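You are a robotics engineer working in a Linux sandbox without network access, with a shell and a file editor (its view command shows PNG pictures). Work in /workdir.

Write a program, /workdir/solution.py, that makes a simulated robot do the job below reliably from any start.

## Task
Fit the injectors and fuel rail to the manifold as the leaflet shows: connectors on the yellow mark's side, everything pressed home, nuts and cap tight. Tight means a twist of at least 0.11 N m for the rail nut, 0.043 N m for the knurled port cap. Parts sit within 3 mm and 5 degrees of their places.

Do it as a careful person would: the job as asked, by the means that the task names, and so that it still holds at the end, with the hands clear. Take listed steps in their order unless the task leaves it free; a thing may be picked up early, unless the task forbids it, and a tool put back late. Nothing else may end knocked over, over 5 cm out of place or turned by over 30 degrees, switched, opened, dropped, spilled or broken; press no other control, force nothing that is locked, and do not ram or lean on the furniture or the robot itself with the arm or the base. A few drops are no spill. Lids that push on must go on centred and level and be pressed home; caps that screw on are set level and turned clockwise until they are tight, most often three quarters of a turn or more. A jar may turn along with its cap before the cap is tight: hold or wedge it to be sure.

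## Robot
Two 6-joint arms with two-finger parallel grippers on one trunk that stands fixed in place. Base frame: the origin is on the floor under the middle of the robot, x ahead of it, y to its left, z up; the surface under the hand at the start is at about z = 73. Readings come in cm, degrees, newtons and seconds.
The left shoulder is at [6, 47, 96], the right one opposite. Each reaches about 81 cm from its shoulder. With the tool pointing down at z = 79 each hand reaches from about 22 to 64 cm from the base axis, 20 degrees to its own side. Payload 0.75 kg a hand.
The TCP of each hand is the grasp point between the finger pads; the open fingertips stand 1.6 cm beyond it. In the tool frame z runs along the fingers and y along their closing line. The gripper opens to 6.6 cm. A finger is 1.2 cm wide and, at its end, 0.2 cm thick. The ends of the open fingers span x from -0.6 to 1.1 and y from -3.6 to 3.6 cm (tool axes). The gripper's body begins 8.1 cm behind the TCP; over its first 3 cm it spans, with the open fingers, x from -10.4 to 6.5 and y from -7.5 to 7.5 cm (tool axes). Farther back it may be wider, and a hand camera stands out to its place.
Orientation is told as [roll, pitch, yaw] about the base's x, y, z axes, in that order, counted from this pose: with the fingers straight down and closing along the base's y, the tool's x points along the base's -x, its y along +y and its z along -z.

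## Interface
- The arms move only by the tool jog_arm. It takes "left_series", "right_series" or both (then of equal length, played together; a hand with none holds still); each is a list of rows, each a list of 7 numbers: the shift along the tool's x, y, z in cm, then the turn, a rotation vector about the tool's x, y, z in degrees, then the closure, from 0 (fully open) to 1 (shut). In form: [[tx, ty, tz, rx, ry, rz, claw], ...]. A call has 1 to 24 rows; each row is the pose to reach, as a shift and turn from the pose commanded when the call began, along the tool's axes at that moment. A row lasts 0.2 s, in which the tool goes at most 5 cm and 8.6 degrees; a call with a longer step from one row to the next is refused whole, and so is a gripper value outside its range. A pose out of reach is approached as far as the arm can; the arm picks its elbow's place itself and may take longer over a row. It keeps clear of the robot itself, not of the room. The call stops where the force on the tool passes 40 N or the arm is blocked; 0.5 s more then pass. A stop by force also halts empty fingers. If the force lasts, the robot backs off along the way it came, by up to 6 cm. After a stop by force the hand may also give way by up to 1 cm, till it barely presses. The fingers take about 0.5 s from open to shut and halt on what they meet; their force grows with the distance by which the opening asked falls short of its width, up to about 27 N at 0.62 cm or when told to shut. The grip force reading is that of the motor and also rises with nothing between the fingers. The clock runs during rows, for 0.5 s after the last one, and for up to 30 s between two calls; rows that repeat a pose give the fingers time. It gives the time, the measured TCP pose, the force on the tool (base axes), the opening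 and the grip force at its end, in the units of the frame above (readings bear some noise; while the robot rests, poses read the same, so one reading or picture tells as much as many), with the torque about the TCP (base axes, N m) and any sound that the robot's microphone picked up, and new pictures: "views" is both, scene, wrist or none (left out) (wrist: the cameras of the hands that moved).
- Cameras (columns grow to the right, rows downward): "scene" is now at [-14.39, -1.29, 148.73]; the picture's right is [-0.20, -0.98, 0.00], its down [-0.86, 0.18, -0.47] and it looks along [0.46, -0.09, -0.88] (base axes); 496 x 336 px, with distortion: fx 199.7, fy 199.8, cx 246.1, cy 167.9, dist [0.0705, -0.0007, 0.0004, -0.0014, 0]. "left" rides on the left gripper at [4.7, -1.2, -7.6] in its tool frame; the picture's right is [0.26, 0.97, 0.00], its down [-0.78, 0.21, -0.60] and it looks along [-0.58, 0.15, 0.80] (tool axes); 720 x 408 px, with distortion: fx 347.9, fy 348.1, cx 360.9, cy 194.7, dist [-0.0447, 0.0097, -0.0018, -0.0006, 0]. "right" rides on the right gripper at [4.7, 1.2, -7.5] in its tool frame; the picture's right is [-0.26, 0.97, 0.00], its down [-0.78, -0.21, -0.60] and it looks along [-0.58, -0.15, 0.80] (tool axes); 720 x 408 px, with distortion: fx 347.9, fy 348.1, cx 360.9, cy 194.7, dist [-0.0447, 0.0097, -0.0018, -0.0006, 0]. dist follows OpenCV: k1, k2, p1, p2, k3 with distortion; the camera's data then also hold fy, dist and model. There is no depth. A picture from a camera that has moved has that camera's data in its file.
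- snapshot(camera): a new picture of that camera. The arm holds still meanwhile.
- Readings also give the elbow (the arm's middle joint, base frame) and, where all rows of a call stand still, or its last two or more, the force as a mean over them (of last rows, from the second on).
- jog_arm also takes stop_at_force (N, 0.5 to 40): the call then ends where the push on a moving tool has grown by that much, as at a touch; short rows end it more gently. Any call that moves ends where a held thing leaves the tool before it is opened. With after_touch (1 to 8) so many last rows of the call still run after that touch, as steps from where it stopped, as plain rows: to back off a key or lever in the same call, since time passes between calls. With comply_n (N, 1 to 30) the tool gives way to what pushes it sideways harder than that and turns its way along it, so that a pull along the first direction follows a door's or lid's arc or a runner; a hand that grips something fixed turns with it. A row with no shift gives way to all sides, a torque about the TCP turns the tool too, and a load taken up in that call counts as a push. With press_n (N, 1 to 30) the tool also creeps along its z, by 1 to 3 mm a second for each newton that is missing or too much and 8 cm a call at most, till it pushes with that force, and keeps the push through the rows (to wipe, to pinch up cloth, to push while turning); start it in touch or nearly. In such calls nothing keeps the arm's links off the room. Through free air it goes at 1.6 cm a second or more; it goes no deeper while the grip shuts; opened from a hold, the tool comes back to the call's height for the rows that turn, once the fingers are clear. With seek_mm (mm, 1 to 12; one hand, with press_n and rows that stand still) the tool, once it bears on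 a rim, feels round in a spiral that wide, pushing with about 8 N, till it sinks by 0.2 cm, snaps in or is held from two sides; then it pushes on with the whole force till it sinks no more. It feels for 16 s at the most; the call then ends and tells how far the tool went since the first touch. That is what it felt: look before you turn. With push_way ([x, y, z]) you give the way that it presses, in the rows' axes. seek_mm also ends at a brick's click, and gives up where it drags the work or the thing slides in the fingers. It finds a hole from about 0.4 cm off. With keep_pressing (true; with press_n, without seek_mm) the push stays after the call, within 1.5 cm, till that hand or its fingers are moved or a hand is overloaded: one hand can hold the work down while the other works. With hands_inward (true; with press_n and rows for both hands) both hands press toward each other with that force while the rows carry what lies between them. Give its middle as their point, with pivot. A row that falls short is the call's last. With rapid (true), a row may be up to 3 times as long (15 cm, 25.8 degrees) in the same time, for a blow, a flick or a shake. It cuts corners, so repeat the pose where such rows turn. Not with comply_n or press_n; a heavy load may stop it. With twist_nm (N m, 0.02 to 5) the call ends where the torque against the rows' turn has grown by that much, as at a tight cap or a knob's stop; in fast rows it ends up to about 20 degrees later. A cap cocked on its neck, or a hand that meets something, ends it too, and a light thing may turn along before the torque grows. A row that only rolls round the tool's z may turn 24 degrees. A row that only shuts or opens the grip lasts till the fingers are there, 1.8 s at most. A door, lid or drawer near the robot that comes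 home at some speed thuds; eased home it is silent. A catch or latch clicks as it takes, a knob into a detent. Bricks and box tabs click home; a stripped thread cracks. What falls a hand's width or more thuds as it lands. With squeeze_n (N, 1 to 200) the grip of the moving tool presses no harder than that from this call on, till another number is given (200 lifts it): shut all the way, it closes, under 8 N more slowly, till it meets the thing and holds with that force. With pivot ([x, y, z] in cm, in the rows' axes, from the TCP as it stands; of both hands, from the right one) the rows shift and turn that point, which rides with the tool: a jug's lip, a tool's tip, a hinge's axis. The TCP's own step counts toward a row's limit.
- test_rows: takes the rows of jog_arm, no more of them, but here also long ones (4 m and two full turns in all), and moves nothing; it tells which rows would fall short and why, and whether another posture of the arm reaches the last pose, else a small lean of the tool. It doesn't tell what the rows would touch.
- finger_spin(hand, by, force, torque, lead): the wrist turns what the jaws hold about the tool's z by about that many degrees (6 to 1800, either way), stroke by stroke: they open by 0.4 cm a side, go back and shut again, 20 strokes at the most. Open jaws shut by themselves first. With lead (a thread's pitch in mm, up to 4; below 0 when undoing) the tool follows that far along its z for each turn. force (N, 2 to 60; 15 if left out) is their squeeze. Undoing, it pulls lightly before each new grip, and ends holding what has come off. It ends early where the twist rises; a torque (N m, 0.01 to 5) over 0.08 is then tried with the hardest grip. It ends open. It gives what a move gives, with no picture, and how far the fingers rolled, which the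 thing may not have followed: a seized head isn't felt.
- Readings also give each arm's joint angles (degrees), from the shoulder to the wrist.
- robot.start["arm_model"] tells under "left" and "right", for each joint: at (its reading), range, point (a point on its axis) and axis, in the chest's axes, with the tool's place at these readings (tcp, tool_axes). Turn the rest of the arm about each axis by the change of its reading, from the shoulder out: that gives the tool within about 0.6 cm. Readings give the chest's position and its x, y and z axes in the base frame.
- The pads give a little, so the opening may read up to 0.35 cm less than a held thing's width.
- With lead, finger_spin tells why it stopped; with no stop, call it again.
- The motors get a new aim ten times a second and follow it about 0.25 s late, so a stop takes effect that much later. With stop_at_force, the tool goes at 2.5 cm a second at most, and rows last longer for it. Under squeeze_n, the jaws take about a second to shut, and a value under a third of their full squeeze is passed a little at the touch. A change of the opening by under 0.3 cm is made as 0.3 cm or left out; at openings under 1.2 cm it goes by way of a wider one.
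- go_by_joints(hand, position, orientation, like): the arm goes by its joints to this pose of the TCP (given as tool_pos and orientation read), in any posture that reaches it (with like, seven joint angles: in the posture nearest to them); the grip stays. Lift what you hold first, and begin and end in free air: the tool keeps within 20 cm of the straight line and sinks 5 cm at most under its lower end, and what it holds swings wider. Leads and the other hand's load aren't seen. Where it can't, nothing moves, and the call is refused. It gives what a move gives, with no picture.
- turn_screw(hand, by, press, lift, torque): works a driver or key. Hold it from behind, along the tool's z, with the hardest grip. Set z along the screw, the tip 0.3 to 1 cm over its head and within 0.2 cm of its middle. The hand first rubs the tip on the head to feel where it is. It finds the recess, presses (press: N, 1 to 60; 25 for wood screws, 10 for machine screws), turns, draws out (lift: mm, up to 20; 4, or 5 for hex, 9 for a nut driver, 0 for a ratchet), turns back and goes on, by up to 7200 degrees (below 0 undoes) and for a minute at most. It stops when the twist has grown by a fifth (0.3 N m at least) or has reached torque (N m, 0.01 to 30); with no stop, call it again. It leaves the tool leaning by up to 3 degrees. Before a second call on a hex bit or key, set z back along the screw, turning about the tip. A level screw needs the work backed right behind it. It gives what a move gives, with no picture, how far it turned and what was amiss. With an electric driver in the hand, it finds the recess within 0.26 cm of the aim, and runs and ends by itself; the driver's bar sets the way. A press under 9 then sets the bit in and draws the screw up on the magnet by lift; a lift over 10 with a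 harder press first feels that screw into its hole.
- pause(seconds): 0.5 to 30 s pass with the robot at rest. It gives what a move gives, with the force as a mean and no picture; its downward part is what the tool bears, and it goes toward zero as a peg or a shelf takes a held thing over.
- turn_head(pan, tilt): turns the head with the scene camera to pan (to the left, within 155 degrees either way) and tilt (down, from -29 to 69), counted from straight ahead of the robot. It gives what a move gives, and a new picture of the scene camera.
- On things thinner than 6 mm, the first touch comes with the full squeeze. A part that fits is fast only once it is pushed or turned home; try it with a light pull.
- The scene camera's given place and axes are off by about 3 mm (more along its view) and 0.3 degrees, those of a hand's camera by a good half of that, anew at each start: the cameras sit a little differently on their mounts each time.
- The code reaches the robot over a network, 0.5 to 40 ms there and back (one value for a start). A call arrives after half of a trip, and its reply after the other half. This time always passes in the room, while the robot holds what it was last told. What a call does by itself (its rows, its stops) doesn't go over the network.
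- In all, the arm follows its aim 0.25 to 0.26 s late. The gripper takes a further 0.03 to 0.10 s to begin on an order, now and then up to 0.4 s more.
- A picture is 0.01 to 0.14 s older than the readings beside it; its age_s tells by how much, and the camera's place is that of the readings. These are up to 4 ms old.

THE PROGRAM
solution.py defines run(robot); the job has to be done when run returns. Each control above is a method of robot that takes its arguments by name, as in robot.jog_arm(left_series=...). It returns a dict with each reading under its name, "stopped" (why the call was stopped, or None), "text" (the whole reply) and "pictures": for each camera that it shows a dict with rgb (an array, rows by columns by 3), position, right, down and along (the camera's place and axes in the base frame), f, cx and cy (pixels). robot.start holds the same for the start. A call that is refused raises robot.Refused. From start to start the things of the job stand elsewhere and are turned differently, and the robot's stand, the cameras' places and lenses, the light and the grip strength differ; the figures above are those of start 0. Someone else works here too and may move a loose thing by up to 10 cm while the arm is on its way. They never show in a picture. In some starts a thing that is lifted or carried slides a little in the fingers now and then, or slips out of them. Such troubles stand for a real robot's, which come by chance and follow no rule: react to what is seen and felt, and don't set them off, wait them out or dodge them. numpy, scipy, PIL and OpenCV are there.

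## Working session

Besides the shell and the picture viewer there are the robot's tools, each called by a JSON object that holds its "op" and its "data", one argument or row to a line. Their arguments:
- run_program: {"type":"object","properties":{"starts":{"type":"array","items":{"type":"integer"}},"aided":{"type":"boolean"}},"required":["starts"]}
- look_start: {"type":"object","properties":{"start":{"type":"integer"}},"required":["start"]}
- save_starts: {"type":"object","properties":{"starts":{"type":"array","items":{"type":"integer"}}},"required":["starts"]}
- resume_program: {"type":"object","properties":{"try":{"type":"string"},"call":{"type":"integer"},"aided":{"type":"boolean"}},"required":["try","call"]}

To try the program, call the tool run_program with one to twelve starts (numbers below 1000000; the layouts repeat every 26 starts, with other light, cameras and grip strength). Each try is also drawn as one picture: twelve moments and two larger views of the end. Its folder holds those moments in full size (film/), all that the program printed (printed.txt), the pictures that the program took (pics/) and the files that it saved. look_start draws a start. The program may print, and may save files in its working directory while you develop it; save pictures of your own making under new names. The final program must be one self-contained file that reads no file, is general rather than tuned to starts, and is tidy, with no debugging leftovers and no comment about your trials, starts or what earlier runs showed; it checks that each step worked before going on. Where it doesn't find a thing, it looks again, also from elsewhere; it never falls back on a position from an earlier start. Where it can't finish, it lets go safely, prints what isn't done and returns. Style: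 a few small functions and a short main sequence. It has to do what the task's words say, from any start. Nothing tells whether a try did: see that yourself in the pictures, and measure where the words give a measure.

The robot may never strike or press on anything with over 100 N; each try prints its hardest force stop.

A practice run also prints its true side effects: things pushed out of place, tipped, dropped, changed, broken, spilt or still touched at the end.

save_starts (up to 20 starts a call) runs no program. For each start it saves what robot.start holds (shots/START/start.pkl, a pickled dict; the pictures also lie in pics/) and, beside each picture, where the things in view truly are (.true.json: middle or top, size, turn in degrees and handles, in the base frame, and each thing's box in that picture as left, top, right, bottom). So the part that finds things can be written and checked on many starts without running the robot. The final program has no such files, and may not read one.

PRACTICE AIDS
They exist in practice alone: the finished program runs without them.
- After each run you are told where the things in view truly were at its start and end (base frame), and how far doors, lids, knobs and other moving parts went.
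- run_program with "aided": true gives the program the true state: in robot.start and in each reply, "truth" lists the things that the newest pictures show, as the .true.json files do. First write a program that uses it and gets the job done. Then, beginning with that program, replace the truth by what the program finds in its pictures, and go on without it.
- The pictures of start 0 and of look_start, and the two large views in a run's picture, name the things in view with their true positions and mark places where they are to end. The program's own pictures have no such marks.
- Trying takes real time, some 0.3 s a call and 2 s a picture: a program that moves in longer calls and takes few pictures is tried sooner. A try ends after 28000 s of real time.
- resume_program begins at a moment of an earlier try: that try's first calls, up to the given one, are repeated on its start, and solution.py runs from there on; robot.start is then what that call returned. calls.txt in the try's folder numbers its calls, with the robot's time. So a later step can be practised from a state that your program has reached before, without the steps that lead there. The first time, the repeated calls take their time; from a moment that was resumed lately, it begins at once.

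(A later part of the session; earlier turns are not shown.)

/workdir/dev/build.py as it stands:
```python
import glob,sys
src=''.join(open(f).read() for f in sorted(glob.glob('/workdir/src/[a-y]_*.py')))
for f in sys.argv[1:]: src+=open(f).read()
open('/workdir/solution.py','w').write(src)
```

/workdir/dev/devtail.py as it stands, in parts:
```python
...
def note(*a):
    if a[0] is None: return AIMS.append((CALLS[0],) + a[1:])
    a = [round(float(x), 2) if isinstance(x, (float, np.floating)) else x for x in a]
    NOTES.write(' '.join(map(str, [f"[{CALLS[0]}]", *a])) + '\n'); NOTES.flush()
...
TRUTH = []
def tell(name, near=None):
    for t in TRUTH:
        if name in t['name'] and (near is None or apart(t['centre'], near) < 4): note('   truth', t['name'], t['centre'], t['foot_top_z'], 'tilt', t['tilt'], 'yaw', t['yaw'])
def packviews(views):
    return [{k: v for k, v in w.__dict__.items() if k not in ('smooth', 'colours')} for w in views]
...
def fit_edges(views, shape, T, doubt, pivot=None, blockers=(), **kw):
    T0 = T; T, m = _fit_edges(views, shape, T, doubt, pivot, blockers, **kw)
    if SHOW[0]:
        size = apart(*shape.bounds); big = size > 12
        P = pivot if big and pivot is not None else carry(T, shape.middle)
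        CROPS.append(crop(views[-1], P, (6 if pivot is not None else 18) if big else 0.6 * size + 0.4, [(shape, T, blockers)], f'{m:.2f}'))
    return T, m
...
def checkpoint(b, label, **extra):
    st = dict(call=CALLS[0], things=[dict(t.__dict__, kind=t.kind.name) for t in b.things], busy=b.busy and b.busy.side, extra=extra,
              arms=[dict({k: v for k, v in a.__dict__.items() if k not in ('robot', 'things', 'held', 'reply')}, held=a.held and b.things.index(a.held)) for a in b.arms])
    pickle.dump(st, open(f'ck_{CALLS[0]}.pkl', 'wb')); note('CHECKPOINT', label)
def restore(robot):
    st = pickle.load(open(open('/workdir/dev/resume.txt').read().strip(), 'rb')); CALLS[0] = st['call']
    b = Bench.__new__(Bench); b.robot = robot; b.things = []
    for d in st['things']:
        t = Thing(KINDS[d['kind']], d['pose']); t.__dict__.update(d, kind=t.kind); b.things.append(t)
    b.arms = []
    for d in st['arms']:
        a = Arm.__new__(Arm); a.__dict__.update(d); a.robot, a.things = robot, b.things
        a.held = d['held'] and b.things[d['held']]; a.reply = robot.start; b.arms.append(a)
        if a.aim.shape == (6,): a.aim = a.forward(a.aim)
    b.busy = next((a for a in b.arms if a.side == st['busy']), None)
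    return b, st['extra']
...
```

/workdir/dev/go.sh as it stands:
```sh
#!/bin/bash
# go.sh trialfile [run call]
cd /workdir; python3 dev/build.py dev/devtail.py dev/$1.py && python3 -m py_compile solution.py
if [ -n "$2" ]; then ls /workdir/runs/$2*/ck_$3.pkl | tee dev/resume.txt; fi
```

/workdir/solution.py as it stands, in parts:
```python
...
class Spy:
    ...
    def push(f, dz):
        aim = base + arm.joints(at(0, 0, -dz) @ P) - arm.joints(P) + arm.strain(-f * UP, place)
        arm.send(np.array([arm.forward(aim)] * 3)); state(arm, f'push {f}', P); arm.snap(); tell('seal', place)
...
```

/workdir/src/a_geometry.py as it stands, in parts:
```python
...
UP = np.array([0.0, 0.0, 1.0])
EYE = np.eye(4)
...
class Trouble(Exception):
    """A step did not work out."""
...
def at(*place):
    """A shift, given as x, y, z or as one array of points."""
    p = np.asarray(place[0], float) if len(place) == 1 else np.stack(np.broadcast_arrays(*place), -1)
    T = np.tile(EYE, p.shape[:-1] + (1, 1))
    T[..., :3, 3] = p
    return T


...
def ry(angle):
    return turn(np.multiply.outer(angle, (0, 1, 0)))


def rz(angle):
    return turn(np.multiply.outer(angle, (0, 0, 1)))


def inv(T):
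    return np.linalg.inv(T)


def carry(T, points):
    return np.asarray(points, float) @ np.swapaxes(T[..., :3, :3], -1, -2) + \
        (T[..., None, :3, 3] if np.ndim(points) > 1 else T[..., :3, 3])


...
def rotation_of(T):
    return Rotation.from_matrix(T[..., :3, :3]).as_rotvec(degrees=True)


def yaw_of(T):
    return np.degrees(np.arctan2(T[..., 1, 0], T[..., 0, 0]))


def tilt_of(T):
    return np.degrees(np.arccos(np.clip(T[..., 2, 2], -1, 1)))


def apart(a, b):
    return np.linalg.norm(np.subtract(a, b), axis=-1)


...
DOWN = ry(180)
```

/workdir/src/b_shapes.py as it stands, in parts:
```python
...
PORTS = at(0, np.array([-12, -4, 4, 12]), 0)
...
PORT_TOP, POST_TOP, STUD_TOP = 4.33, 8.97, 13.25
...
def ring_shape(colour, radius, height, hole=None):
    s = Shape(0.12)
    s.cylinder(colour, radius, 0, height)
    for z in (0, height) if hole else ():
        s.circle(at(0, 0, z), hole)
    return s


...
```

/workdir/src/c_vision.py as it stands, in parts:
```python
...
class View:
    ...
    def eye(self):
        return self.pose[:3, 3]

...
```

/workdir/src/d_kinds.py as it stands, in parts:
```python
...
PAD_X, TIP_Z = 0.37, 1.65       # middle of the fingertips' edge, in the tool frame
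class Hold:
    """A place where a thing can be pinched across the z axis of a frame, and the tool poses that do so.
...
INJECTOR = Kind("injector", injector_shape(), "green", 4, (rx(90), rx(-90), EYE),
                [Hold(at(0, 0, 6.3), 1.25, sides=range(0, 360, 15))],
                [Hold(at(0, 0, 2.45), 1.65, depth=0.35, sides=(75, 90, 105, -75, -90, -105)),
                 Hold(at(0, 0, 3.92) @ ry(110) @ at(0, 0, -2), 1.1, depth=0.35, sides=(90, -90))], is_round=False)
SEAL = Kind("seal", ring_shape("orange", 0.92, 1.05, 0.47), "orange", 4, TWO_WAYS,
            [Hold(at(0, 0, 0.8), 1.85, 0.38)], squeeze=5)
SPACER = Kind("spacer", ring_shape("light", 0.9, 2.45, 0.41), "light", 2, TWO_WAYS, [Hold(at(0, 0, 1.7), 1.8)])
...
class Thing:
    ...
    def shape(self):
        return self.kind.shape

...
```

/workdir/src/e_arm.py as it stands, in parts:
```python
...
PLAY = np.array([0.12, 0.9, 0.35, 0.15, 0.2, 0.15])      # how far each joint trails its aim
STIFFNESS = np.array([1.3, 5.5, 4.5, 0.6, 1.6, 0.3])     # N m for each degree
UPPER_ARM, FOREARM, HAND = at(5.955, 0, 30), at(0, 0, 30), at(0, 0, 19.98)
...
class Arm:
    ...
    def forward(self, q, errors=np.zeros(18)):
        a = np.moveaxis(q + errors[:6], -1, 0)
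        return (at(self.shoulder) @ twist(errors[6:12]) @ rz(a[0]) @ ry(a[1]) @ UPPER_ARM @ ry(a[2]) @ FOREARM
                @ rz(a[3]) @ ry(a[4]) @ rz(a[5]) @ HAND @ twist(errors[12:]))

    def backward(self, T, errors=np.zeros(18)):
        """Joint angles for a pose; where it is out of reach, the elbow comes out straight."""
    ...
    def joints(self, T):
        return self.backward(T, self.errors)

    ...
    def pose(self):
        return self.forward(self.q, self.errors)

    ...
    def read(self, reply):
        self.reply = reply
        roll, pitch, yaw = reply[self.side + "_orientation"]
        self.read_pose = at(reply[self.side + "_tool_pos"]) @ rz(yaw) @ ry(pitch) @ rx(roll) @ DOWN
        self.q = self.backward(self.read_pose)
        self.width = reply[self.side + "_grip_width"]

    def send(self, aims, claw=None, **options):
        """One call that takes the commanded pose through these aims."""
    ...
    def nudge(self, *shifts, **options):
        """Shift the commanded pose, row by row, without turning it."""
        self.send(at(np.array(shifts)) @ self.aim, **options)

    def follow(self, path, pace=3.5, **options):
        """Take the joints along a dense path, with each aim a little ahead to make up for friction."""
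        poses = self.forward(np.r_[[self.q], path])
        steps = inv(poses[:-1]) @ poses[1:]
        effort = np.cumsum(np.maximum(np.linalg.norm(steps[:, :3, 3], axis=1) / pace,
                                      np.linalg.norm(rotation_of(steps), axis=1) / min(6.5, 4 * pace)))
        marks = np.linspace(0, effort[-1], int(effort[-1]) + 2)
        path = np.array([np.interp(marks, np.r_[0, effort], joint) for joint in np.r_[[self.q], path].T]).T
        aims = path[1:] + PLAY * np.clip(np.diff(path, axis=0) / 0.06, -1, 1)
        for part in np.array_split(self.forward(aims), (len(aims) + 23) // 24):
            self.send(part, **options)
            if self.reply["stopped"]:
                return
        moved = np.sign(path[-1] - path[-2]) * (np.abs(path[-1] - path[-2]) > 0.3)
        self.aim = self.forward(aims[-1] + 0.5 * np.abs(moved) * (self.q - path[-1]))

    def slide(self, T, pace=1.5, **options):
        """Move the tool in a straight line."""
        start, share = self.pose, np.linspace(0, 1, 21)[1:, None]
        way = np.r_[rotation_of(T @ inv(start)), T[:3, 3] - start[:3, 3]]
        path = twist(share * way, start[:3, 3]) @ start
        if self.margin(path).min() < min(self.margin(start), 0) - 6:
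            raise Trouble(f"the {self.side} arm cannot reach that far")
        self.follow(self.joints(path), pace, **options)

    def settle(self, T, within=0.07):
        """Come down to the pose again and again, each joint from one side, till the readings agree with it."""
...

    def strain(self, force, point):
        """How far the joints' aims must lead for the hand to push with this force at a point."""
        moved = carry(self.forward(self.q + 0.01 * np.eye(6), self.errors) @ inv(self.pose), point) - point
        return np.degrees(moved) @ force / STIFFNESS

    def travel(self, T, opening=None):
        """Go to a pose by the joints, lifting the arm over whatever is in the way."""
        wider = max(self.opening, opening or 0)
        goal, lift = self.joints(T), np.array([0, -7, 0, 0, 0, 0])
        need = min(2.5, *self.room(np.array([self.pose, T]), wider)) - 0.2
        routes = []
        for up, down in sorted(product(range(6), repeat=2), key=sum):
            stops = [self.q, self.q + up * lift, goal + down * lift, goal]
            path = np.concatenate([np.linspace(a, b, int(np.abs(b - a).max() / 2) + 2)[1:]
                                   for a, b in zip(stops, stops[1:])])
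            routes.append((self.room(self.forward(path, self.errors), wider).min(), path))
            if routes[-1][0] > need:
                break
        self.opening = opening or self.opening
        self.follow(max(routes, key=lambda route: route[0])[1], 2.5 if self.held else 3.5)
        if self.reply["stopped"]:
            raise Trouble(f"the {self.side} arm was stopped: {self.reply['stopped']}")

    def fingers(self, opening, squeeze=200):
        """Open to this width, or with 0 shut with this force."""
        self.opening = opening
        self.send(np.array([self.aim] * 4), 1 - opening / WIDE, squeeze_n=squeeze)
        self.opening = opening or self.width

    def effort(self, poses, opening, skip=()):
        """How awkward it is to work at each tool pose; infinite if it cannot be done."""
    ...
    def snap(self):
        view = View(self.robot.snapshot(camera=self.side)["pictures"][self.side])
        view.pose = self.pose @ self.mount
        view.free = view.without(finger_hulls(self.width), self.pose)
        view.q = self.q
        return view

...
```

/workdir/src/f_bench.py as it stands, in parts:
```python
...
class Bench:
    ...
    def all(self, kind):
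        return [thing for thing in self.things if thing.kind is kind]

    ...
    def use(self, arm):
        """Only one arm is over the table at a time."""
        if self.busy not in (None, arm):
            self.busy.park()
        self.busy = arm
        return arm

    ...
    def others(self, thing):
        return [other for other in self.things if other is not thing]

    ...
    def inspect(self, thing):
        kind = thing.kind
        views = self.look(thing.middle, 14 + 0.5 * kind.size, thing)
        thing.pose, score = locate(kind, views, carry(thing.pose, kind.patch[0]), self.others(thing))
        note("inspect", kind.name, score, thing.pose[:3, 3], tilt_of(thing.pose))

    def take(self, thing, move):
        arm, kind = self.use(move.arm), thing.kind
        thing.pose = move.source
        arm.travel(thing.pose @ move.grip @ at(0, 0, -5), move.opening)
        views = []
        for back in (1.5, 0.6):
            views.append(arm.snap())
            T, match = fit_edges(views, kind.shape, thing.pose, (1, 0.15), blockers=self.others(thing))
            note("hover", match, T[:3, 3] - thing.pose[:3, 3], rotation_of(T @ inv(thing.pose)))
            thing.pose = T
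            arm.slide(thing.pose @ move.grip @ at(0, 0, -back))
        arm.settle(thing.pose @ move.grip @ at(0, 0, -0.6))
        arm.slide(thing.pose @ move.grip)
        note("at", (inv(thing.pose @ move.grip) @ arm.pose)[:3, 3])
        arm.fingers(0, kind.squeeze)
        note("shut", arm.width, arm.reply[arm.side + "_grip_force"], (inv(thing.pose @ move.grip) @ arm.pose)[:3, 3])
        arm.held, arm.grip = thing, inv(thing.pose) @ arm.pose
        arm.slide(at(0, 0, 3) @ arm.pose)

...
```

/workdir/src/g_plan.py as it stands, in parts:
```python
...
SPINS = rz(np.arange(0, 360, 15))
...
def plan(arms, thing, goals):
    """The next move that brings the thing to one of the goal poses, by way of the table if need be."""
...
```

```bash
cd /workdir; python3 - <<'EOF'
s=open('src/e_arm.py').read()
s=s.replace("STIFFNESS = np.array([1.3, 5.5, 4.5, 0.6, 1.6, 0.3])     #","STIFFNESS = np.array([1, 4, 3.3, 0.45, 1.2, 0.2])      #")
a=s.index("    def strain(");b=s.index("    def travel(")
s=s[:a]+'''    def push(self, point, force, give):
        """Push straight down at a point of the hand or its load, which may sink by give; then let up."""
        start, aim, idle = self.pose, self.backward(self.aim), self.force[2]
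        levers = np.degrees(carry(self.forward(self.q + 0.01 * np.eye(6), self.errors) @ inv(start), point) - point)
        wanted, trail = 0, []
        for _ in range(9):
            wanted += min(6, 1.2 * (force + idle - self.force[2]))
            sunk = np.clip(start[2, 3] - self.pose[2, 3] + 0.15, 0, give)
            level = aim + self.joints(at(0, 0, -sunk) @ start) - self.joints(start)
            self.send(self.forward(np.tile(level - wanted * levers[:, 2] / STIFFNESS, (3, 1))))
            trail.append((self.force[2] - idle, start[2, 3] - self.pose[2, 3]))
            if self.reply["stopped"] or self.force[2] - idle > force - 1 or np.linalg.norm(self.force) > 34:
                break
        note("push", idle, *np.array(trail).T, (self.pose - start)[:2, 3])
        if not self.reply["stopped"]:
            self.send(self.forward(level - np.outer((0.6, 0.2, 0), wanted * levers[:, 2] / STIFFNESS)))

'''+s[b:]
s=s.replace('''        self.width = reply[self.side + "_grip_width"]
''','''        self.width, self.force = reply[self.side + "_grip_width"], np.array(reply[self.side + "_contact_force"])
''')
open('src/e_arm.py','w').write(s)
s=open('src/f_bench.py').read()
s=s[:s.index("\n    def take(")]
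open('src/f_bench.py','w').write(s)
s=open('src/d_kinds.py').read()
s=s.replace('ring_shape("orange", 0.92, 1.05, 0.47)','ring_shape("orange", 0.94, 1.08, 0.47)').replace("[Hold(at(0, 0, 0.8), 1.85, 0.38)], squeeze=5)","[Hold(at(0, 0, 0.85), 1.85, 0.38)], squeeze=4)")
open('src/d_kinds.py','w').write(s)
EOF
cat > src/h_handle.py <<'EOF'


# ---------------------------------------------------------------- taking, carrying and setting down

def lifted(height, T):
    return at(0, 0, height) @ T


def take(bench, thing, move):
    """Pick the thing up, aiming by close pictures."""
    arm, kind = bench.use(move.arm), thing.kind
    thing.pose = move.source
    arm.travel(thing.pose @ move.grip @ at(0, 0, -5), move.opening)
    views = []
    for near in (at(0, 0, -1.5), EYE):
        views.append(arm.snap())
        T, match = fit_edges(views, kind.shape, thing.pose, (1, 0.15), blockers=bench.others(thing))
        note("hover", match, T[:3, 3] - thing.pose[:3, 3], rotation_of(T @ inv(thing.pose)))
        thing.pose = T
        arm.slide(lifted(0.6, thing.pose @ move.grip @ near))
    arm.settle(lifted(0.6, thing.pose @ move.grip), 0.2)
    arm.settle(thing.pose @ move.grip, 0.1)
    arm.fingers(0, kind.squeeze)
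    off = inv(move.grip) @ inv(thing.pose) @ arm.pose
    note("shut", arm.width, arm.reply[arm.side + "_grip_force"], off[:3, 3], rotation_of(off))
    arm.held, arm.grip = thing, move.grip @ at(off[:3, 3] * (1, 0, 1)) @ ry(rotation_of(off)[1])
    arm.slide(lifted(3, arm.pose))


def sense_grip(arm, view):
    """Correct how the thing sits in the fingers."""
    thing = arm.held
    frame = at(carry(arm.grip, (PAD_X, 0, 1.3))) @ rz(yaw_of(arm.grip @ rz(90)) - 90)
    view.pose = inv(frame) @ arm.grip @ arm.mount
    T, match = fit_edges([view], thing.shape, inv(frame), (1, 3, 2, 0.12, 0.05, 0.12), np.zeros(3))
    note("in hand", match, (T @ frame)[:3, 3], rotation_of(T @ frame))
    arm.grip = inv(frame @ T) @ arm.grip
    thing.pose, view.pose = arm.pose @ inv(arm.grip), arm.pose @ arm.mount


def sense_shift(bench, view, place):
    """How far the manifold is seen from where the arm's readings put it, about this place."""
    manifold = bench.manifold
    M, match = fit_edges([view], manifold.shape, manifold.pose, (0.3, 0.15), place, bench.others(manifold))
    shift = M @ inv(manifold.pose)
    note("manifold", match, carry(shift, place) - place, rotation_of(shift))
    return shift


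def let_go(arm, opening, rise=3):
    thing, arm.held = arm.held, None
    thing.pose = arm.pose @ inv(arm.grip)
    arm.fingers(opening)
    arm.slide(lifted(rise, arm.pose))


def lay(arm, move):
    """Put the held thing down on the table."""
    arm.travel(lifted(3, move.target @ arm.grip))
    sense_grip(arm, arm.snap())
    arm.settle(lifted(0.6, move.target @ arm.grip), 0.2)
    arm.nudge(-0.4 * UP, -0.75 * UP)
    let_go(arm, move.opening)


def fetch(bench, kind, goals):
    """Get a loose thing of this kind into a hand that can bring it to one of the goal poses."""
    thing = min((t for t in bench.all(kind) if not t.fitted), key=lambda t: apart(t.middle, goals[0, :3, 3]))
    for _ in range(5):
        bench.inspect(thing)
        move = plan(bench.arms, thing, goals)
        take(bench, thing, move)
        if move.is_last:
            return move
        lay(move.arm, move)
    raise Trouble(f"the {kind.name} could not be got into a useful grip")


def lower(bench, move, entry, depth):
    """Lower the held thing onto its seat, which it meets at the height entry, down to the height depth."""
    arm, place = move.arm, move.target[:3, 3] + entry * UP
    arm.travel(lifted(entry + 3, move.target @ arm.grip))
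    for attempt in range(5):
        for height, within in ((1.0, 0.2), (0.3, 0.07))[attempt > 0:]:
            view = arm.snap()
            sense_grip(arm, view)
            target = sense_shift(bench, view, place) @ move.target
            tell(arm.held.kind.name, arm.held.middle, arm.held)
            arm.settle(lifted(entry + height, target @ arm.grip), within)
        way = entry + 0.3 - depth + 0.15
        arm.nudge(*np.outer(np.linspace(0, way, int(way / 0.2) + 2)[1:], -UP))
        left = (arm.pose @ inv(arm.grip) - target)[:3, 3]
        note("lowered", left, arm.force)
        if left[2] < (entry + depth) / 2:
            return target
        arm.slide(lifted(entry + 0.5, target @ arm.grip))
    raise Trouble(f"the {arm.held.kind.name} does not go onto its seat")


def press_top(bench, thing, point, opening, force):
    """Press on a point on top of the thing with the corners of the fingertips."""
    hold = Hold(at(point), opening, below=0, depth=0)
    poses = at(point) @ SPINS[:, None] @ PRESSING
    costs = np.array([arm.effort(poses, opening, [thing]) + 0.3 * (arm is not bench.busy)
                      + 0.003 * np.abs(arm.joints(poses) - arm.q).max(-1) for arm in bench.arms])
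    a, k, g = np.unravel_index(costs.argmin(), costs.shape)
    arm, T = bench.use(bench.arms[a]), poses[k, g]
    arm.travel(lifted(2.5, T), opening + 2)
    T = sense_shift(bench, arm.snap(), point) @ T
    arm.fingers(opening)
    arm.settle(lifted(0.8, T))
    arm.nudge(-0.2 * UP, -0.4 * UP)
    arm.push(carry(arm.pose @ inv(T), point), force, 0.5)
    height = (arm.pose - T)[2, 3]
    note("pressed", height, "tilt", 180 - tilt_of(T))
    arm.slide(lifted(2.5, T))
    return height


PRESSING = np.array([ry(-lean) @ DOWN @ rz(roll) @ at(-PAD_X - 0.45 * np.cos(np.radians(roll + 180)), 0, -TIP_Z)
                     for lean in (8, 16, 24, 32, 40) for roll in (0, 180)])
EOF
cat > src/i_steps.py <<'EOF'


# ---------------------------------------------------------------- the steps of the leaflet

SEAL_SEAT, INJECTOR_SEAT = 3.77, 3.1


def fit_seal(bench, port):
    seat = bench.manifold.pose @ port @ at(0, 0, SEAL_SEAT)
    move = fetch(bench, SEAL, seat @ SPINS)
    seal = move.arm.held
    lower(bench, move, PORT_TOP - SEAL_SEAT, 0.2)
    let_go(move.arm, move.opening)
    seal.pose, seal.fitted = seat, True
    press_top(bench, seal, carry(seat, (0, 0, 1.08)), 1.1, 25)
    bench.busy.fingers(4); bench.busy.snap(); tell("seal", seal.middle, seal)


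def fit_injector(bench, port):
    seat = bench.manifold.pose @ port @ at(0, 0, INJECTOR_SEAT)
    move = fetch(bench, INJECTOR, seat @ SPINS)
    arm = move.arm
    injector = arm.held
    note("yaw", yaw_of(move.target))
    target = lower(bench, move, 1.75, 1.0)
    arm.snap(); tell("injector", injector.middle, injector)
    arm.push(carry(arm.pose @ inv(arm.grip), (0, 0, 0)), 25, 1.2)
    note("left", (arm.pose @ inv(arm.grip) - target)[:3, 3])
    let_go(arm, move.opening)
    injector.fitted = True
    arm.snap(); tell("injector", injector.middle, injector)
EOF
python3 - <<'EOF'
s=open('/workdir/dev/devtail.py').read()
a=s.index("def tell(");b=s.index("def packviews")
s=s[:a]+'''def tell(name, near=None, thing=None):
    for t in TRUTH:
        if name in t['name'] and (near is None or apart(t['centre'], near) < 3.5):
            c = carry(thing.pose, thing.shape.corners) if thing else np.zeros((1, 3))
            note('   truth', t['name'][-8:], t['centre'], t['foot_top_z'], 'tilt', t['tilt'], 'yaw', t['yaw'], *(('mine', (c.min(0) + c.max(0)) / 2, tilt_of(thing.pose), yaw_of(thing.pose)) if thing else ()))
'''+s[b:]
s=s.replace("a.reply = robot.start; b.arms.append(a)","a.read(robot.start); b.arms.append(a)")
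open('/workdir/dev/devtail.py','w').write(s)
EOF
cat > dev/x2.py <<'EOF'


def trial(b):
    for port in PORTS:
        fit_seal(b, port)
    checkpoint(b, 'seals')
    for port in PORTS:
        fit_injector(b, port)
        checkpoint(b, 'injector')
EOF
python3 - <<'EOF'
exec(open('/workdir/dev/lib.py').read())
print(carry(PRESSING[2],[(0.87,0,1.65),(-0.12,0,1.65)]),carry(PRESSING[3],[(0.87,0,1.65),(-0.12,0,1.65)]))
EOF
dev/go.sh x2 010 104
```

```text
[[-0.91  0.   -0.26]
 [ 0.04  0.    0.01]] [[ 0.05  0.    0.01]
 [-0.9  -0.   -0.26]]
/workdir/runs/010_start0/ck_104.pkl
```

```bash
cd /workdir; sed -i 's/np.radians(roll + 180)/np.radians(roll)/' src/h_handle.py; dev/go.sh x2 010 104
```

```text
/workdir/runs/010_start0/ck_104.pkl
```

{"op": "resume_program", "data": {
  "try": "010_start0",
  "call": 104,
  "aided": true
}}

```text
start 0: the program ran to its end; ended at 359 s after 81 calls; force stops 0; side effects: none; picture: runs/019_start0/film.png
truly, at the start (base frame, cm): orange injector seal middle [60.0, 28.0, 73.5], turned 131.0 degrees; orange injector seal middle [43.3, 33.1, 73.5], turned -151.0 degrees; orange injector seal middle [33.9, 38.0, 73.5], turned 87.0 degrees; orange injector seal middle [36.5, 25.8, 73.5], turned 62.0 degrees; rail spacer middle [39.1, 0.3, 74.2], turned 111.0 degrees; rail spacer middle [54.2, -47.1, 74.2], turned -170.0 degrees; red fuel rail middle [31.6, -6.9, 75.3], turned -91.0 degrees; tested injector middle [55.3, 13.2, 74.1], turned 17.0 degrees; tested injector middle [33.8, 16.5, 73.9], turned 26.0 degrees; tested injector middle [67.5, 31.4, 73.9], turned 122.0 degrees; tested injector middle [62.7, 41.2, 73.9], turned -62.0 degrees; rail nut middle [60.4, -26.1, 73.5], turned -149.0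 degrees; rail nut middle [49.3, -28.5, 73.5], turned 35.0 degrees; pressure regulator middle [48.0, 16.7, 75.0], turned 168.0 degrees; knurled port cap middle [39.8, -15.3, 73.8], turned 169.0 degrees; drilled board middle [53.0, 27.5, 74.2], turned -90.0 degrees
truly, at the end (base frame, cm): orange injector seal middle [60.0, 28.0, 73.5], turned 131.0 degrees; rail spacer middle [39.1, 0.3, 74.2], turned 111.0 degrees; rail spacer middle [54.2, -47.1, 74.2], turned -170.0 degrees; red fuel rail middle [31.6, -6.9, 75.3], turned -91.0 degrees; tested injector middle [55.3, 13.2, 74.1], turned 17.0 degrees; tested injector middle [33.8, 16.5, 73.9], turned 26.0 degrees; tested injector middle [67.5, 31.4, 73.9], turned 122.0 degrees; tested injector middle [62.7, 41.2, 73.9], turned -62.0 degrees; rail nut middle [60.4, -26.1, 73.5], turned -149.0 degrees; pressure regulator middle [48.0, 16.7, 75.0], turned 168.0 degrees; drilled board middle [53.0, 27.5, 74.2], turned -90.0 degrees; leaflet middle [75.9, -5.9, 86.3], turned -100.0 degrees
```

```bash
cd /workdir; cat runs/019_start0/notes.txt | grep -v "hover\|settle" | cut -c1-170
```

```text
[109] inspect seal 0.64 [36.83 26.   72.99] 0.16
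[109] plan seal left relay cost 0.0 4.25 pitch 30.0 top False hold 0
[118] shut 1.72 3.3 [-0.09 -0.09  0.04] [ 0.29 -0.27 -0.07]
[121] in hand 0.67 [ 0.2   0.06 -0.05] [ 0.05 -2.17 -0.04]
[133] inspect seal 0.59 [37.22 -6.18 72.98] 1.4
[133] plan seal right direct cost 0.0 1.16 pitch 15.0 top True hold 0
[146] shut 1.73 3.1 [0.28 0.16 0.07] [-0.02  0.24  0.  ]
[149] in hand 0.67 [-0.09 -0.02 -0.18] [ 0.03  0.77 -0.18]
[149] manifold 0.67 [ 0.07 -0.02 -0.11] [ 0.14 -0.24  0.16]
[149]    truth tor seal [46.3, -16.6, 81.0] [80.4, 81.6] tilt 2 yaw 30.0 mine [ 46.71 -16.47  80.76] 1.25 119.76
[153] in hand 0.68 [-0.   -0.   -0.02] [ 0.66  0.53 -0.04]
[153] manifold 0.64 [ 0.06 -0.05 -0.04] [ 0.19 -0.22  0.21]
[153]    truth tor seal [46.5, -16.9, 78.9] [78.3, 79.5] tilt 2 yaw 30.0 mine [ 46.9  -16.72  78.6 ] 1.49 120.28
[159] lowered [0.06 0.05 0.23] [-0.9 -1.8  7.4]
[163] manifold 0.66 [ 0.1  -0.02 -0.02] [ 0.17 -0.16  0.21]
[175] push 6.3 [ 6.1 18.  22.4 26. ] [0.44 0.57 0.69 0.73] [-0.12 -0.03]
[176] pressed -0.06 tilt 16.07
[179]    truth tor seal [46.5, -17.0, 77.3] [76.8, 77.9] tilt 0 yaw 29.0 mine [ 46.87 -16.76  77.3 ] 0.01 0.04
[184] inspect seal 0.51 [60.22 28.31 72.86] 0.05
[184] plan seal left direct cost 0.18 2.04 pitch 30.0 top True hold 0
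[184] Traceback (most recent call last):
  File "solution.py", line 1410, in run
    trial(b, **extra)
    ~~~~~^^^^^^^^^^^^
  File "solution.py", line 1423, in trial
    fit_seal(b, port)
    ~~~~~~~~^^^^^^^^^
  File "solution.py", line 1301, in fit_seal
    move = fetch(bench, SEAL, seat @ SPINS)
  File "solution.py", line 1242, in fetch
    take(bench, thing, move)
    ~~~~^^^^^^^^^^^^^^^^^^^^
  File "solution.py", line 1183, in take
    arm.travel(thing.pose @ move.grip @ at(0, 0, -5), move.opening)
    ~~~~~~~~~~^^^^^^^^^^^^^^^^^^^^^^^^^^^^^^^^^^^^^^^^^^^^^^^^^^^^^
  File "solution.py", line 902, in travel
    self.follow(max(routes, key=lambda route: route[0])[1], 2.5 if self.held else 3.5)
    ~~~~~~~~~~~^^^^^^^^^^^^^^^^^^^^^^^^^^^^^^^^^^^^^^^^^^^^^^^^^^^^^^^^^^^^^^^^^^^^^^^
  File "solution.py", line 839, in follow
    self.send(part, **options)
    ~~~~~~~~~^^^^^^^^^^^^^^^^^
  File "solution.py", line 821, in send
    self.read(self.robot.jog_arm(**{self.side + "_series": rows.tolist()}, **options))
              ~~~~~~~~~~~~~~~~~~^^^^^^^^^^^^^^^^^^^^^^^^^^^^^^^^^^^^^^^^^^^^^^^^^^^^^
  File "solution.py", line 1338, in call
    rep = f(**kw); CALLS[0] += 1
           ~~~~~~~~~~~~^^
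Refused: row 1 steps farther than a row can; nothing moved

[184] cpu 3.57
```

```bash
cd /workdir; python3 - <<'EOF'
s=open('src/e_arm.py').read()
a=s.index("    def follow(");b=s.index("    def slide(")
s=s[:a]+'''    def follow(self, path, pace=3.5, **options):
        """Take the joints along a dense path, with each aim a little ahead to make up for friction."""
        aims, changes = [self.backward(self.aim)], np.diff(np.r_[[self.q], path], axis=0)
        lead = aims[0] - self.q
        for q, change in zip(path, changes):
            lead = np.clip(lead + 12 * PLAY * change, -PLAY, PLAY)
            aims.append(q + lead)
        poses = self.forward(np.array(aims))
        steps = inv(poses[:-1]) @ poses[1:]
        effort = np.cumsum(np.maximum(np.linalg.norm(steps[:, :3, 3], axis=1) / pace,
                                      np.linalg.norm(rotation_of(steps), axis=1) / min(7.5, 4 * pace)))
        marks = np.linspace(0, effort[-1], int(effort[-1]) + 2)[1:]
        aims = np.array([np.interp(marks, np.r_[0, effort], joint) for joint in np.transpose(aims)]).T
        for part in np.array_split(self.forward(aims), (len(aims) + 23) // 24):
            self.send(part, **options)
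            if self.reply["stopped"]:
                return
        self.aim = self.forward(aims[-1] + 0.5 * (np.abs(lead) == PLAY) * (self.q - path[-1]))

'''+s[b:]
open('src/e_arm.py','w').write(s)
EOF
dev/go.sh x2 010 104
```

```text
/workdir/runs/010_start0/ck_104.pkl
```

{"op": "resume_program", "data": {
  "try": "010_start0",
  "call": 104,
  "aided": true
}}

```text
start 0: the program ran to its end; ended at 767 s after 371 calls; force stops 1, the hardest at 40 N; side effects: none; picture: runs/020_start0/film.png
truly, at the start (base frame, cm): orange injector seal middle [60.0, 28.0, 73.5], turned 131.0 degrees; orange injector seal middle [43.3, 33.1, 73.5], turned -151.0 degrees; orange injector seal middle [33.9, 38.0, 73.5], turned 87.0 degrees; orange injector seal middle [36.5, 25.8, 73.5], turned 62.0 degrees; rail spacer middle [39.1, 0.3, 74.2], turned 111.0 degrees; rail spacer middle [54.2, -47.1, 74.2], turned -170.0 degrees; red fuel rail middle [31.6, -6.9, 75.3], turned -91.0 degrees; tested injector middle [55.3, 13.2, 74.1], turned 17.0 degrees; tested injector middle [33.8, 16.5, 73.9], turned 26.0 degrees; tested injector middle [67.5, 31.4, 73.9], turned 122.0 degrees; tested injector middle [62.7, 41.2, 73.9], turned -62.0 degrees; rail nut middle [60.4, -26.1, 73.5], turned -149.0 degrees; rail nut middle [49.3, -28.5, 73.5], turned 35.0 degrees; pressure regulator middle [48.0, 16.7, 75.0], turned 168.0 degrees; knurled port cap middle [39.8, -15.3, 73.8], turned 169.0 degrees; drilled board middle [53.0, 27.5, 74.2], turned -90.0 degrees
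truly, at the end (base frame, cm): orange injector seal middle [46.5, -9.0, 77.4], turned 166.0 degrees; orange injector seal middle [46.5, -1.0, 77.4], turned 139.0 degrees; orange injector seal middle [46.5, 7.0, 77.3], turned -4.0 degrees; rail spacer middle [39.1, 0.3, 74.2], turned 111.0 degrees; rail spacer middle [54.2, -47.1, 74.2], turned -170.0 degrees; red fuel rail middle [31.6, -6.9, 75.3], turned -91.0 degrees; tested injector middle [47.0, -16.2, 79.6], turned 149.0 degrees; tested injector middle [47.2, -8.3, 79.6], turned 133.0 degrees; tested injector middle [47.5, -0.7, 79.6], turned 107.0 degrees; tested injector middle [62.7, 41.2, 73.9], turned -62.0 degrees; pressure regulator middle [48.0, 16.7, 75.0], turned 168.0 degrees; knurled port cap middle [39.8, -15.3, 73.8], turned 169.0 degrees; drilled board middle [53.0, 27.5, 74.2], turned -90.0 degrees; leaflet middle [75.9, -5.9, 86.3], turned -100.0 degrees
```

```bash
cd /workdir; cat runs/020_start0/notes.txt | grep -v "hover\|settle\|manifold" | cut -c1-170
```

```text
[109] inspect seal 0.65 [36.81 26.01 73.01] 0.67
[109] plan seal left relay cost 0.0 4.25 pitch 30.0 top False hold 0
[118] shut 1.72 3.3 [-0.05 -0.06  0.06] [0.21 0.22 0.15]
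[121] in hand 0.64 [ 0.17  0.05 -0.08] [ 0.15 -3.01  0.04]
[132] inspect seal 0.61 [37.35 -6.06 73.  ] 0.62
[132] plan seal right direct cost 0.0 1.16 pitch 15.0 top True hold 0
[143] shut 1.72 3.5 [ 0.18  0.02 -0.07] [-0.08  0.36 -0.37]
[146] in hand 0.68 [ 0.01 -0.01 -0.21] [-0.06 -0.13 -0.05]
[146]    truth tor seal [46.3, -17.0, 80.9] [80.3, 81.5] tilt 2 yaw 17.0 mine [ 46.75 -16.78  80.68] 0.34 119.9
[149] in hand 0.7 [ 0.01 -0.02 -0.06] [-0.01  0.25 -0.07]
[149]    truth tor seal [46.5, -16.9, 79.0] [78.4, 79.6] tilt 2 yaw 18.0 mine [ 46.94 -16.77  78.68] 0.58 120.48
[156] lowered [0.   0.06 0.28] [ 1.3 -0.3  6. ]
[169] push 6.8 [ 3.8 15.1 20.9 27.8] [0.44 0.61 0.66 0.69] [ 0.   -0.16]
[170] pressed -0.01 tilt 16.01
[173]    truth tor seal [46.5, -17.0, 77.3] [76.8, 77.9] tilt 0 yaw 18.0 mine [ 46.87 -16.76  77.3 ] 0.01 0.04
[178] inspect seal 0.59 [60.21 28.3  72.87] 0.09
[178] plan seal left direct cost 0.25 2.04 pitch 30.0 top True hold 0
[189] shut 1.72 3.1 [ 0.09 -0.11 -0.03] [-0.3   0.24 -0.02]
[194] in hand 0.76 [-0.02  0.01 -0.09] [ 0.25  0.52 -0.01]
[194]    truth tor seal [47.0, -8.9, 80.9] [80.4, 81.5] tilt 2 yaw 165.0 mine [47.31 -8.69 80.85] 1.33 -45.23
[198] in hand 0.77 [-0.01 -0.    0.  ] [ 0.19 -0.17  0.  ]
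[198]    truth tor seal [46.4, -8.9, 79.0] [78.4, 79.6] tilt 2 yaw 166.0 mine [46.72 -8.69 78.8 ] 0.17 -44.82
[204] lowered [-0.01 -0.03  0.35] [-6.5  8.   7.5]
[218] push 6.0 [ 5.1 10.6 15.8 22.6 25.2] [0.12 0.42 0.49 0.54 0.57] [-0.03  0.04]
[219] pressed 0.11 tilt 39.93
[222]    truth tor seal [46.5, -9.0, 77.3] [76.8, 77.9] tilt 0 yaw 166.0 mine [46.86 -8.76 77.31] 0.01 0.04
[226] inspect seal 0.61 [43.49 33.33 72.97] 0.45
[226] plan seal left direct cost 0.0 1.31 pitch 22.5 top True hold 0
[235] shut 1.73 3.8 [0.04 0.1  0.03] [-0.36  0.18 -0.13]
[238] in hand 0.72 [-0.04  0.   -0.02] [-0.18  1.99  0.01]
[238]    truth tor seal [46.5, -1.0, 80.8] [80.2, 81.4] tilt 1 yaw 137.0 mine [46.86 -0.78 80.65] 1.78 -30.05
[241] in hand 0.72 [ 0.01  0.   -0.01] [ 0.43 -2.59  0.04]
[241]    truth tor seal [46.3, -0.9, 78.8] [78.2, 79.4] tilt 2 yaw 137.0 mine [46.67 -0.64 78.65] 2.74 -29.9
[248] lowered [ 0.03 -0.05  0.24] [-2.6  3.1  6.9]
[263] push 4.3 [ 6.5 15.4 20.4 24.7] [0.29 0.44 0.55 0.6 ] [0.11 0.06]
[264] pressed -0.04 tilt 32.16
[267]    truth tor seal [46.5, -1.0, 77.3] [76.8, 77.9] tilt 0 yaw 139.0 mine [46.86 -0.76 77.31] 0.01 0.04
[271] inspect seal 0.55 [34.15 38.14 72.99] 0.54
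[271] plan seal left direct cost 0.0 1.16 pitch 15.0 top True hold 0
[283] shut 1.73 3.6 [-0.05  0.12  0.06] [ 0.05 -0.07 -0.01]
[286] in hand 0.71 [ 0.06  0.01 -0.12] [ 0.06 -0.79 -0.02]
[286]    truth tor seal [46.1, 7.2, 80.4] [79.8, 80.9] tilt 2 yaw -5.0 mine [46.37  7.41 80.23] 1.78 -15.24
[289] in hand 0.7 [ 0.    0.01 -0.03] [-0.23  0.13 -0.  ]
[289]    truth tor seal [46.5, 7.1, 78.7] [78.1, 79.3] tilt 2 yaw -5.0 mine [46.76  7.29 78.57] 0.46 -14.41
[294] lowered [0.03 0.06 0.12] [-6.9  8.4  7. ]
[310] push 5.0 [ 8.2 15.3 21.7 26.1] [0.33 0.59 0.69 0.72] [-0.08  0.05]
[311] pressed -0.04 tilt 16.3
[314]    truth tor seal [46.5, 7.0, 77.3] [76.8, 77.9] tilt 0 yaw -4.0 mine [46.85  7.24 77.31] 0.01 0.04
[314] CHECKPOINT seals
[318] inspect injector 0.37 [52.77 11.29 74.61] 99.79
[318] plan injector left relay cost 0.15 5.76 pitch 112.5 top True hold 1
[329] shut 1.56 26.9 [-0.01  0.12 -0.01] [-0.28  0.15  0.24]
[333] in hand 0.65 [0.01 0.02 0.02] [ 0.94 -0.29 -0.63]
[342] inspect injector 0.46 [36.99 -3.53 73.85] 90.3
[342] plan injector right direct cost 0.4 0.74 pitch 60.0 top True hold 0
[354] shut 1.22 27.1 [-0.07  0.05  0.07] [0.26 0.01 0.13]
[355] yaw -119.96
[357] in hand 0.48 [ 0.01 -0.03 -0.  ] [-0.47 -0.55 -0.21]
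[357]    truth injector [46.9, -16.0, 84.8] [81.3, 88.4] tilt 1 yaw 148.0 mine [ 47.37 -15.66  84.78] 1.14 -120.45
[360] in hand 0.48 [ 0.01 -0.    0.03] [-0.21  0.35 -0.56]
[360]    truth injector [47.0, -16.3, 82.2] [78.7, 85.7] tilt 1 yaw 148.0 mine [ 47.44 -15.89  82.23] 0.55 -120.41
[363] lowered [0.01 0.11 0.86] [-5.6 -8.3  4. ]
[364]    truth injector [46.9, -16.1, 80.3] [76.8, 83.9] tilt 1 yaw 149.0 mine [ 47.44 -15.89  82.23] 0.55 -120.41
[366]    ! jog_arm None heard: snap
[367] push 4.0 [ 5.9 17.5 25. ] [0.62 0.77 0.9 ] [ 0.01 -0.13]
[368] left [ 0.05  0.1  -0.07]
[371]    truth tor seal [46.5, -17.0, 77.4] [76.8, 77.9] tilt 0 yaw 18.0 mine [ 47.53 -15.75  79.45] 0.85 -120.31
[371]    truth injector [47.0, -16.2, 79.6] [76.1, 83.1] tilt 0 yaw 149.0 mine [ 47.53 -15.75  79.45] 0.85 -120.31
[371] CHECKPOINT injector
[376] inspect injector 0.41 [37.19 14.89 73.95] 90.79
[376] plan injector left direct cost 2.03 0.88 pitch 60.0 top True hold 0
[387]    ! jog_arm stopped in row 4 (left hand): the force on the tool passed its limit at 40 N (the readings are from after the stop); the commanded pose is now the meas
[388]    ! jog_arm None stops so far: 1, the hardest at 40 N
[389]    ! jog_arm None stops so far: 1, the hardest at 40 N
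[389] shut 1.22 27.0 [-0.09  0.17 -0.05] [ 0.04 -0.28 -0.21]
[390]    ! jog_arm None stops so far: 1, the hardest at 40 N
[390] yaw -134.96
[391]    ! jog_arm None stops so far: 1, the hardest at 40 N
[392]    ! jog_arm None stops so far: 1, the hardest at 40 N
[393] in hand 0.63 [ 0.02 -0.03 -0.03] [-2.04 -0.18  0.09]
[393]    truth injector [46.9, -8.0, 83.3] [79.7, 87.0] tilt 5 yaw 134.0 mine [47.44 -7.76 83.31] 2.72 -134.9
[394]    ! jog_arm None stops so far: 1, the hardest at 40 N
[395]    ! jog_arm None stops so far: 1, the hardest at 40 N
[396] in hand 0.65 [ 0.   -0.   -0.01] [-0.49 -0.96 -0.64]
[396]    truth injector [47.2, -8.1, 82.0] [78.5, 85.6] tilt 3 yaw 134.0 mine [47.71 -7.81 82.06] 1.41 -135.4
[397]    ! jog_arm None stops so far: 1, the hardest at 40 N
[398]    ! jog_arm None stops so far: 1, the hardest at 40 N
[399]    ! jog_arm None stops so far: 1, the hardest at 40 N
[399] lowered [ 0.11 -0.04  1.03] [-5.2  9.9  5.7]
[400]    truth injector [47.3, -8.3, 80.6] [77.1, 84.2] tilt 2 yaw 134.0 mine [47.71 -7.81 82.06] 1.41 -135.4
[401]    ! jog_arm None stops so far: 1, the hardest at 40 N
[402]    ! jog_arm None stops so far: 1, the hardest at 40 N
[403]    ! jog_arm None heard: snap | stops so far: 1, the hardest at 40 N
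[404]    ! jog_arm None stops so far: 1, the hardest at 40 N
[404] push 5.7 [ 1.3 15.7 21.4 25.1] [0.89 0.93 1.17 1.2 ] [-0.16  0.06]
[405]    ! jog_arm None stops so far: 1, the hardest at 40 N
[405] left [-0.07 -0.06 -0.19]
[406]    ! jog_arm None stops so far: 1, the hardest at 40 N
[407]    ! jog_arm None stops so far: 1, the hardest at 40 N
[408]    truth tor seal [46.5, -9.0, 77.4] [76.8, 77.9] tilt 0 yaw 166.0 mine [47.66 -7.92 79.41] 0.42 -134.1
[408]    truth injector [47.2, -8.3, 79.6] [76.1, 83.1] tilt 0 yaw 133.0 mine [47.66 -7.92 79.41] 0.42 -134.1
[408] CHECKPOINT injector
[409]    ! jog_arm None stops so far: 1, the hardest at 40 N
[411]    ! jog_arm None stops so far: 1, the hardest at 40 N
[412] inspect injector 0.42 [69.14 35.03 73.72] 89.73
[412] plan injector left relay cost 1.93 4.25 pitch 90.0 top False hold 1
[413]    ! jog_arm None stops so far: 1, the hardest at 40 N
[415]    ! jog_arm None stops so far: 1, the hardest at 40 N
[417]    ! jog_arm None stops so far: 1, the hardest at 40 N
[418]    ! jog_arm None stops so far: 1, the hardest at 40 N
[419]    ! jog_arm None stops so far: 1, the hardest at 40 N
[420]    ! jog_arm None stops so far: 1, the hardest at 40 N
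[421]    ! jog_arm None stops so far: 1, the hardest at 40 N
[421] shut 1.56 26.9 [-0.02  0.09  0.  ] [-0.1   0.1   0.06]
[422]    ! jog_arm None stops so far: 1, the hardest at 40 N
[423]    ! jog_arm None stops so far: 1, the hardest at 40 N
[424]    ! jog_arm None stops so far: 1, the hardest at 40 N
[425] in hand 0.61 [-0.05  0.02  0.01] [ 0.41  0.11 -1.73]
[426]    ! jog_arm None stops so far: 1, the hardest at 40 N
[427]    ! jog_arm None stops so far: 1, the hardest at 40 N
[428]    ! jog_arm None stops so far: 1, the hardest at 40 N
[429]    ! jog_arm None stops so far: 1, the hardest at 40 N
[430]    ! jog_arm None stops so far: 1, the hardest at 40 N
[431]    ! jog_arm None stops so far: 1, the hardest at 40 N
[432]    ! jog_arm None stops so far: 1, the hardest at 40 N
[434]    ! jog_arm None stops so far: 1, the hardest at 40 N
[435] inspect injector 0.43 [37.96 35.84 73.86] 90.06
[435] plan injector left direct cost 0.44 0.24 pitch 37.5 top True hold 0
[436]    ! jog_arm None stops so far: 1, the hardest at 40 N
[438]    ! jog_arm None stops so far: 1, the hardest at 40 N
[440]    ! jog_arm None stops so far: 1, the hardest at 40 N
[441]    ! jog_arm None stops so far: 1, the hardest at 40 N
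[442]    ! jog_arm None stops so far: 1, the hardest at 40 N
[443]    ! jog_arm None stops so far: 1, the hardest at 40 N
[444]    ! jog_arm None stops so far: 1, the hardest at 40 N
[445]    ! jog_arm None stops so far: 1, the hardest at 40 N
[445] shut 1.22 27.1 [0.08 0.11 0.  ] [0.05 0.04 0.2 ]
[446]    ! jog_arm None stops so far: 1, the hardest at 40 N
[446] yaw -164.96
[447]    ! jog_arm None stops so far: 1, the hardest at 40 N
[448]    ! jog_arm None stops so far: 1, the hardest at 40 N
[449] in hand 0.69 [-0.05 -0.01 -0.02] [-0.6  -1.13 -0.81]
[449]    truth injector [47.4, -0.6, 83.7] [80.1, 87.3] tilt 3 yaw 106.0 mine [47.81 -0.36 83.71] 2.46 -165.81
[450]    ! jog_arm None stops so far: 1, the hardest at 40 N
[451]    ! jog_arm None stops so far: 1, the hardest at 40 N
[452]    ! jog_arm None stops so far: 1, the hardest at 40 N
[453] in hand 0.69 [ 0.   -0.    0.01] [-0.14 -0.21 -0.17]
[453]    truth injector [47.5, -0.6, 82.1] [78.5, 85.6] tilt 1 yaw 107.0 mine [47.92 -0.34 82.14] 0.66 -165.23
[454]    ! jog_arm None stops so far: 1, the hardest at 40 N
[455]    ! jog_arm None stops so far: 1, the hardest at 40 N
[456]    ! jog_arm None stops so far: 1, the hardest at 40 N
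[457]    ! jog_arm None stops so far: 1, the hardest at 40 N
[457] lowered [ 0.14 -0.24  1.64] [-0.6  0.6  9.4]
[458]    ! jog_arm None stops so far: 1, the hardest at 40 N
[459] in hand 0.67 [-0.    0.   -0.01] [ 0.09 -0.03 -0.19]
[459]    truth injector [47.4, -0.7, 81.6] [78.1, 85.1] tilt 1 yaw 107.0 mine [47.83 -0.46 81.66] 0.64 -164.89
[460]    ! jog_arm None stops so far: 1, the hardest at 40 N
[461]    ! jog_arm None stops so far: 1, the hardest at 40 N
[462]    ! jog_arm None stops so far: 1, the hardest at 40 N
[463]    ! jog_arm None stops so far: 1, the hardest at 40 N
[464]    ! jog_arm None stops so far: 1, the hardest at 40 N
[465]    ! jog_arm None stops so far: 1, the hardest at 40 N
[465] lowered [ 0.05 -0.01  0.82] [ 1.6 -0.7  4.4]
[466]    truth injector [47.5, -0.7, 80.4] [76.8, 83.9] tilt 1 yaw 107.0 mine [47.83 -0.46 81.66] 0.64 -164.89
[467]    ! jog_arm None stops so far: 1, the hardest at 40 N
[468]    ! jog_arm None heard: snap | stops so far: 1, the hardest at 40 N
[469]    ! jog_arm None stops so far: 1, the hardest at 40 N
[470]    ! jog_arm None stops so far: 1, the hardest at 40 N
[470] push 4.4 [ 4.3 17.  19.3 28.6] [0.65 0.76 1.07 1.07] [-0.08  0.11]
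[471]    ! jog_arm None stops so far: 1, the hardest at 40 N
[471] left [ 0.01  0.14 -0.26]
[472]    ! jog_arm None stops so far: 1, the hardest at 40 N
[473]    ! jog_arm None stops so far: 1, the hardest at 40 N
[474]    truth tor seal [46.5, -1.0, 77.4] [76.8, 77.9] tilt 0 yaw 139.0 mine [47.89 -0.36 79.31] 0.46 -165.79
[474]    truth injector [47.5, -0.7, 79.6] [76.1, 83.1] tilt 0 yaw 107.0 mine [47.89 -0.36 79.31] 0.46 -165.79
[474] CHECKPOINT injector
[475]    ! jog_arm stopped in row 6 (left hand): the arm was blocked (hand on something outside); the commanded pose is now the measured one stops so far: 2, the hardest 
[475] Traceback (most recent call last):
  File "solution.py", line 1413, in run
    trial(b, **extra)
    ~~~~~^^^^^^^^^^^^
  File "solution.py", line 1429, in trial
    fit_injector(b, port)
    ~~~~~~~~~~~~^^^^^^^^^
  File "solution.py", line 1315, in fit_injector
    move = fetch(bench, INJECTOR, seat @ SPINS)
  File "solution.py", line 1243, in fetch
    bench.inspect(thing)
    ~~~~~~~~~~~~~^^^^^^^
  File "solution.py", line 1106, in inspect
    views = self.look(thing.middle, 14 + 0.5 * kind.size, thing)
  File "solution.py", line 1099, in look
    arm.travel(poses[k], WIDE)
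    ~~~~~~~~~~^^^^^^^^^^^^^^^^
  File "solution.py", line 907, in travel
    raise Trouble(f"the {self.side} arm was stopped: {self.reply['stopped']}")
<run_path>.Trouble: the left arm was stopped: stopped in row 6 (left hand): the arm was blocked (hand on something outside); the commanded pose is now the measured one

[475] cpu 25.66
```

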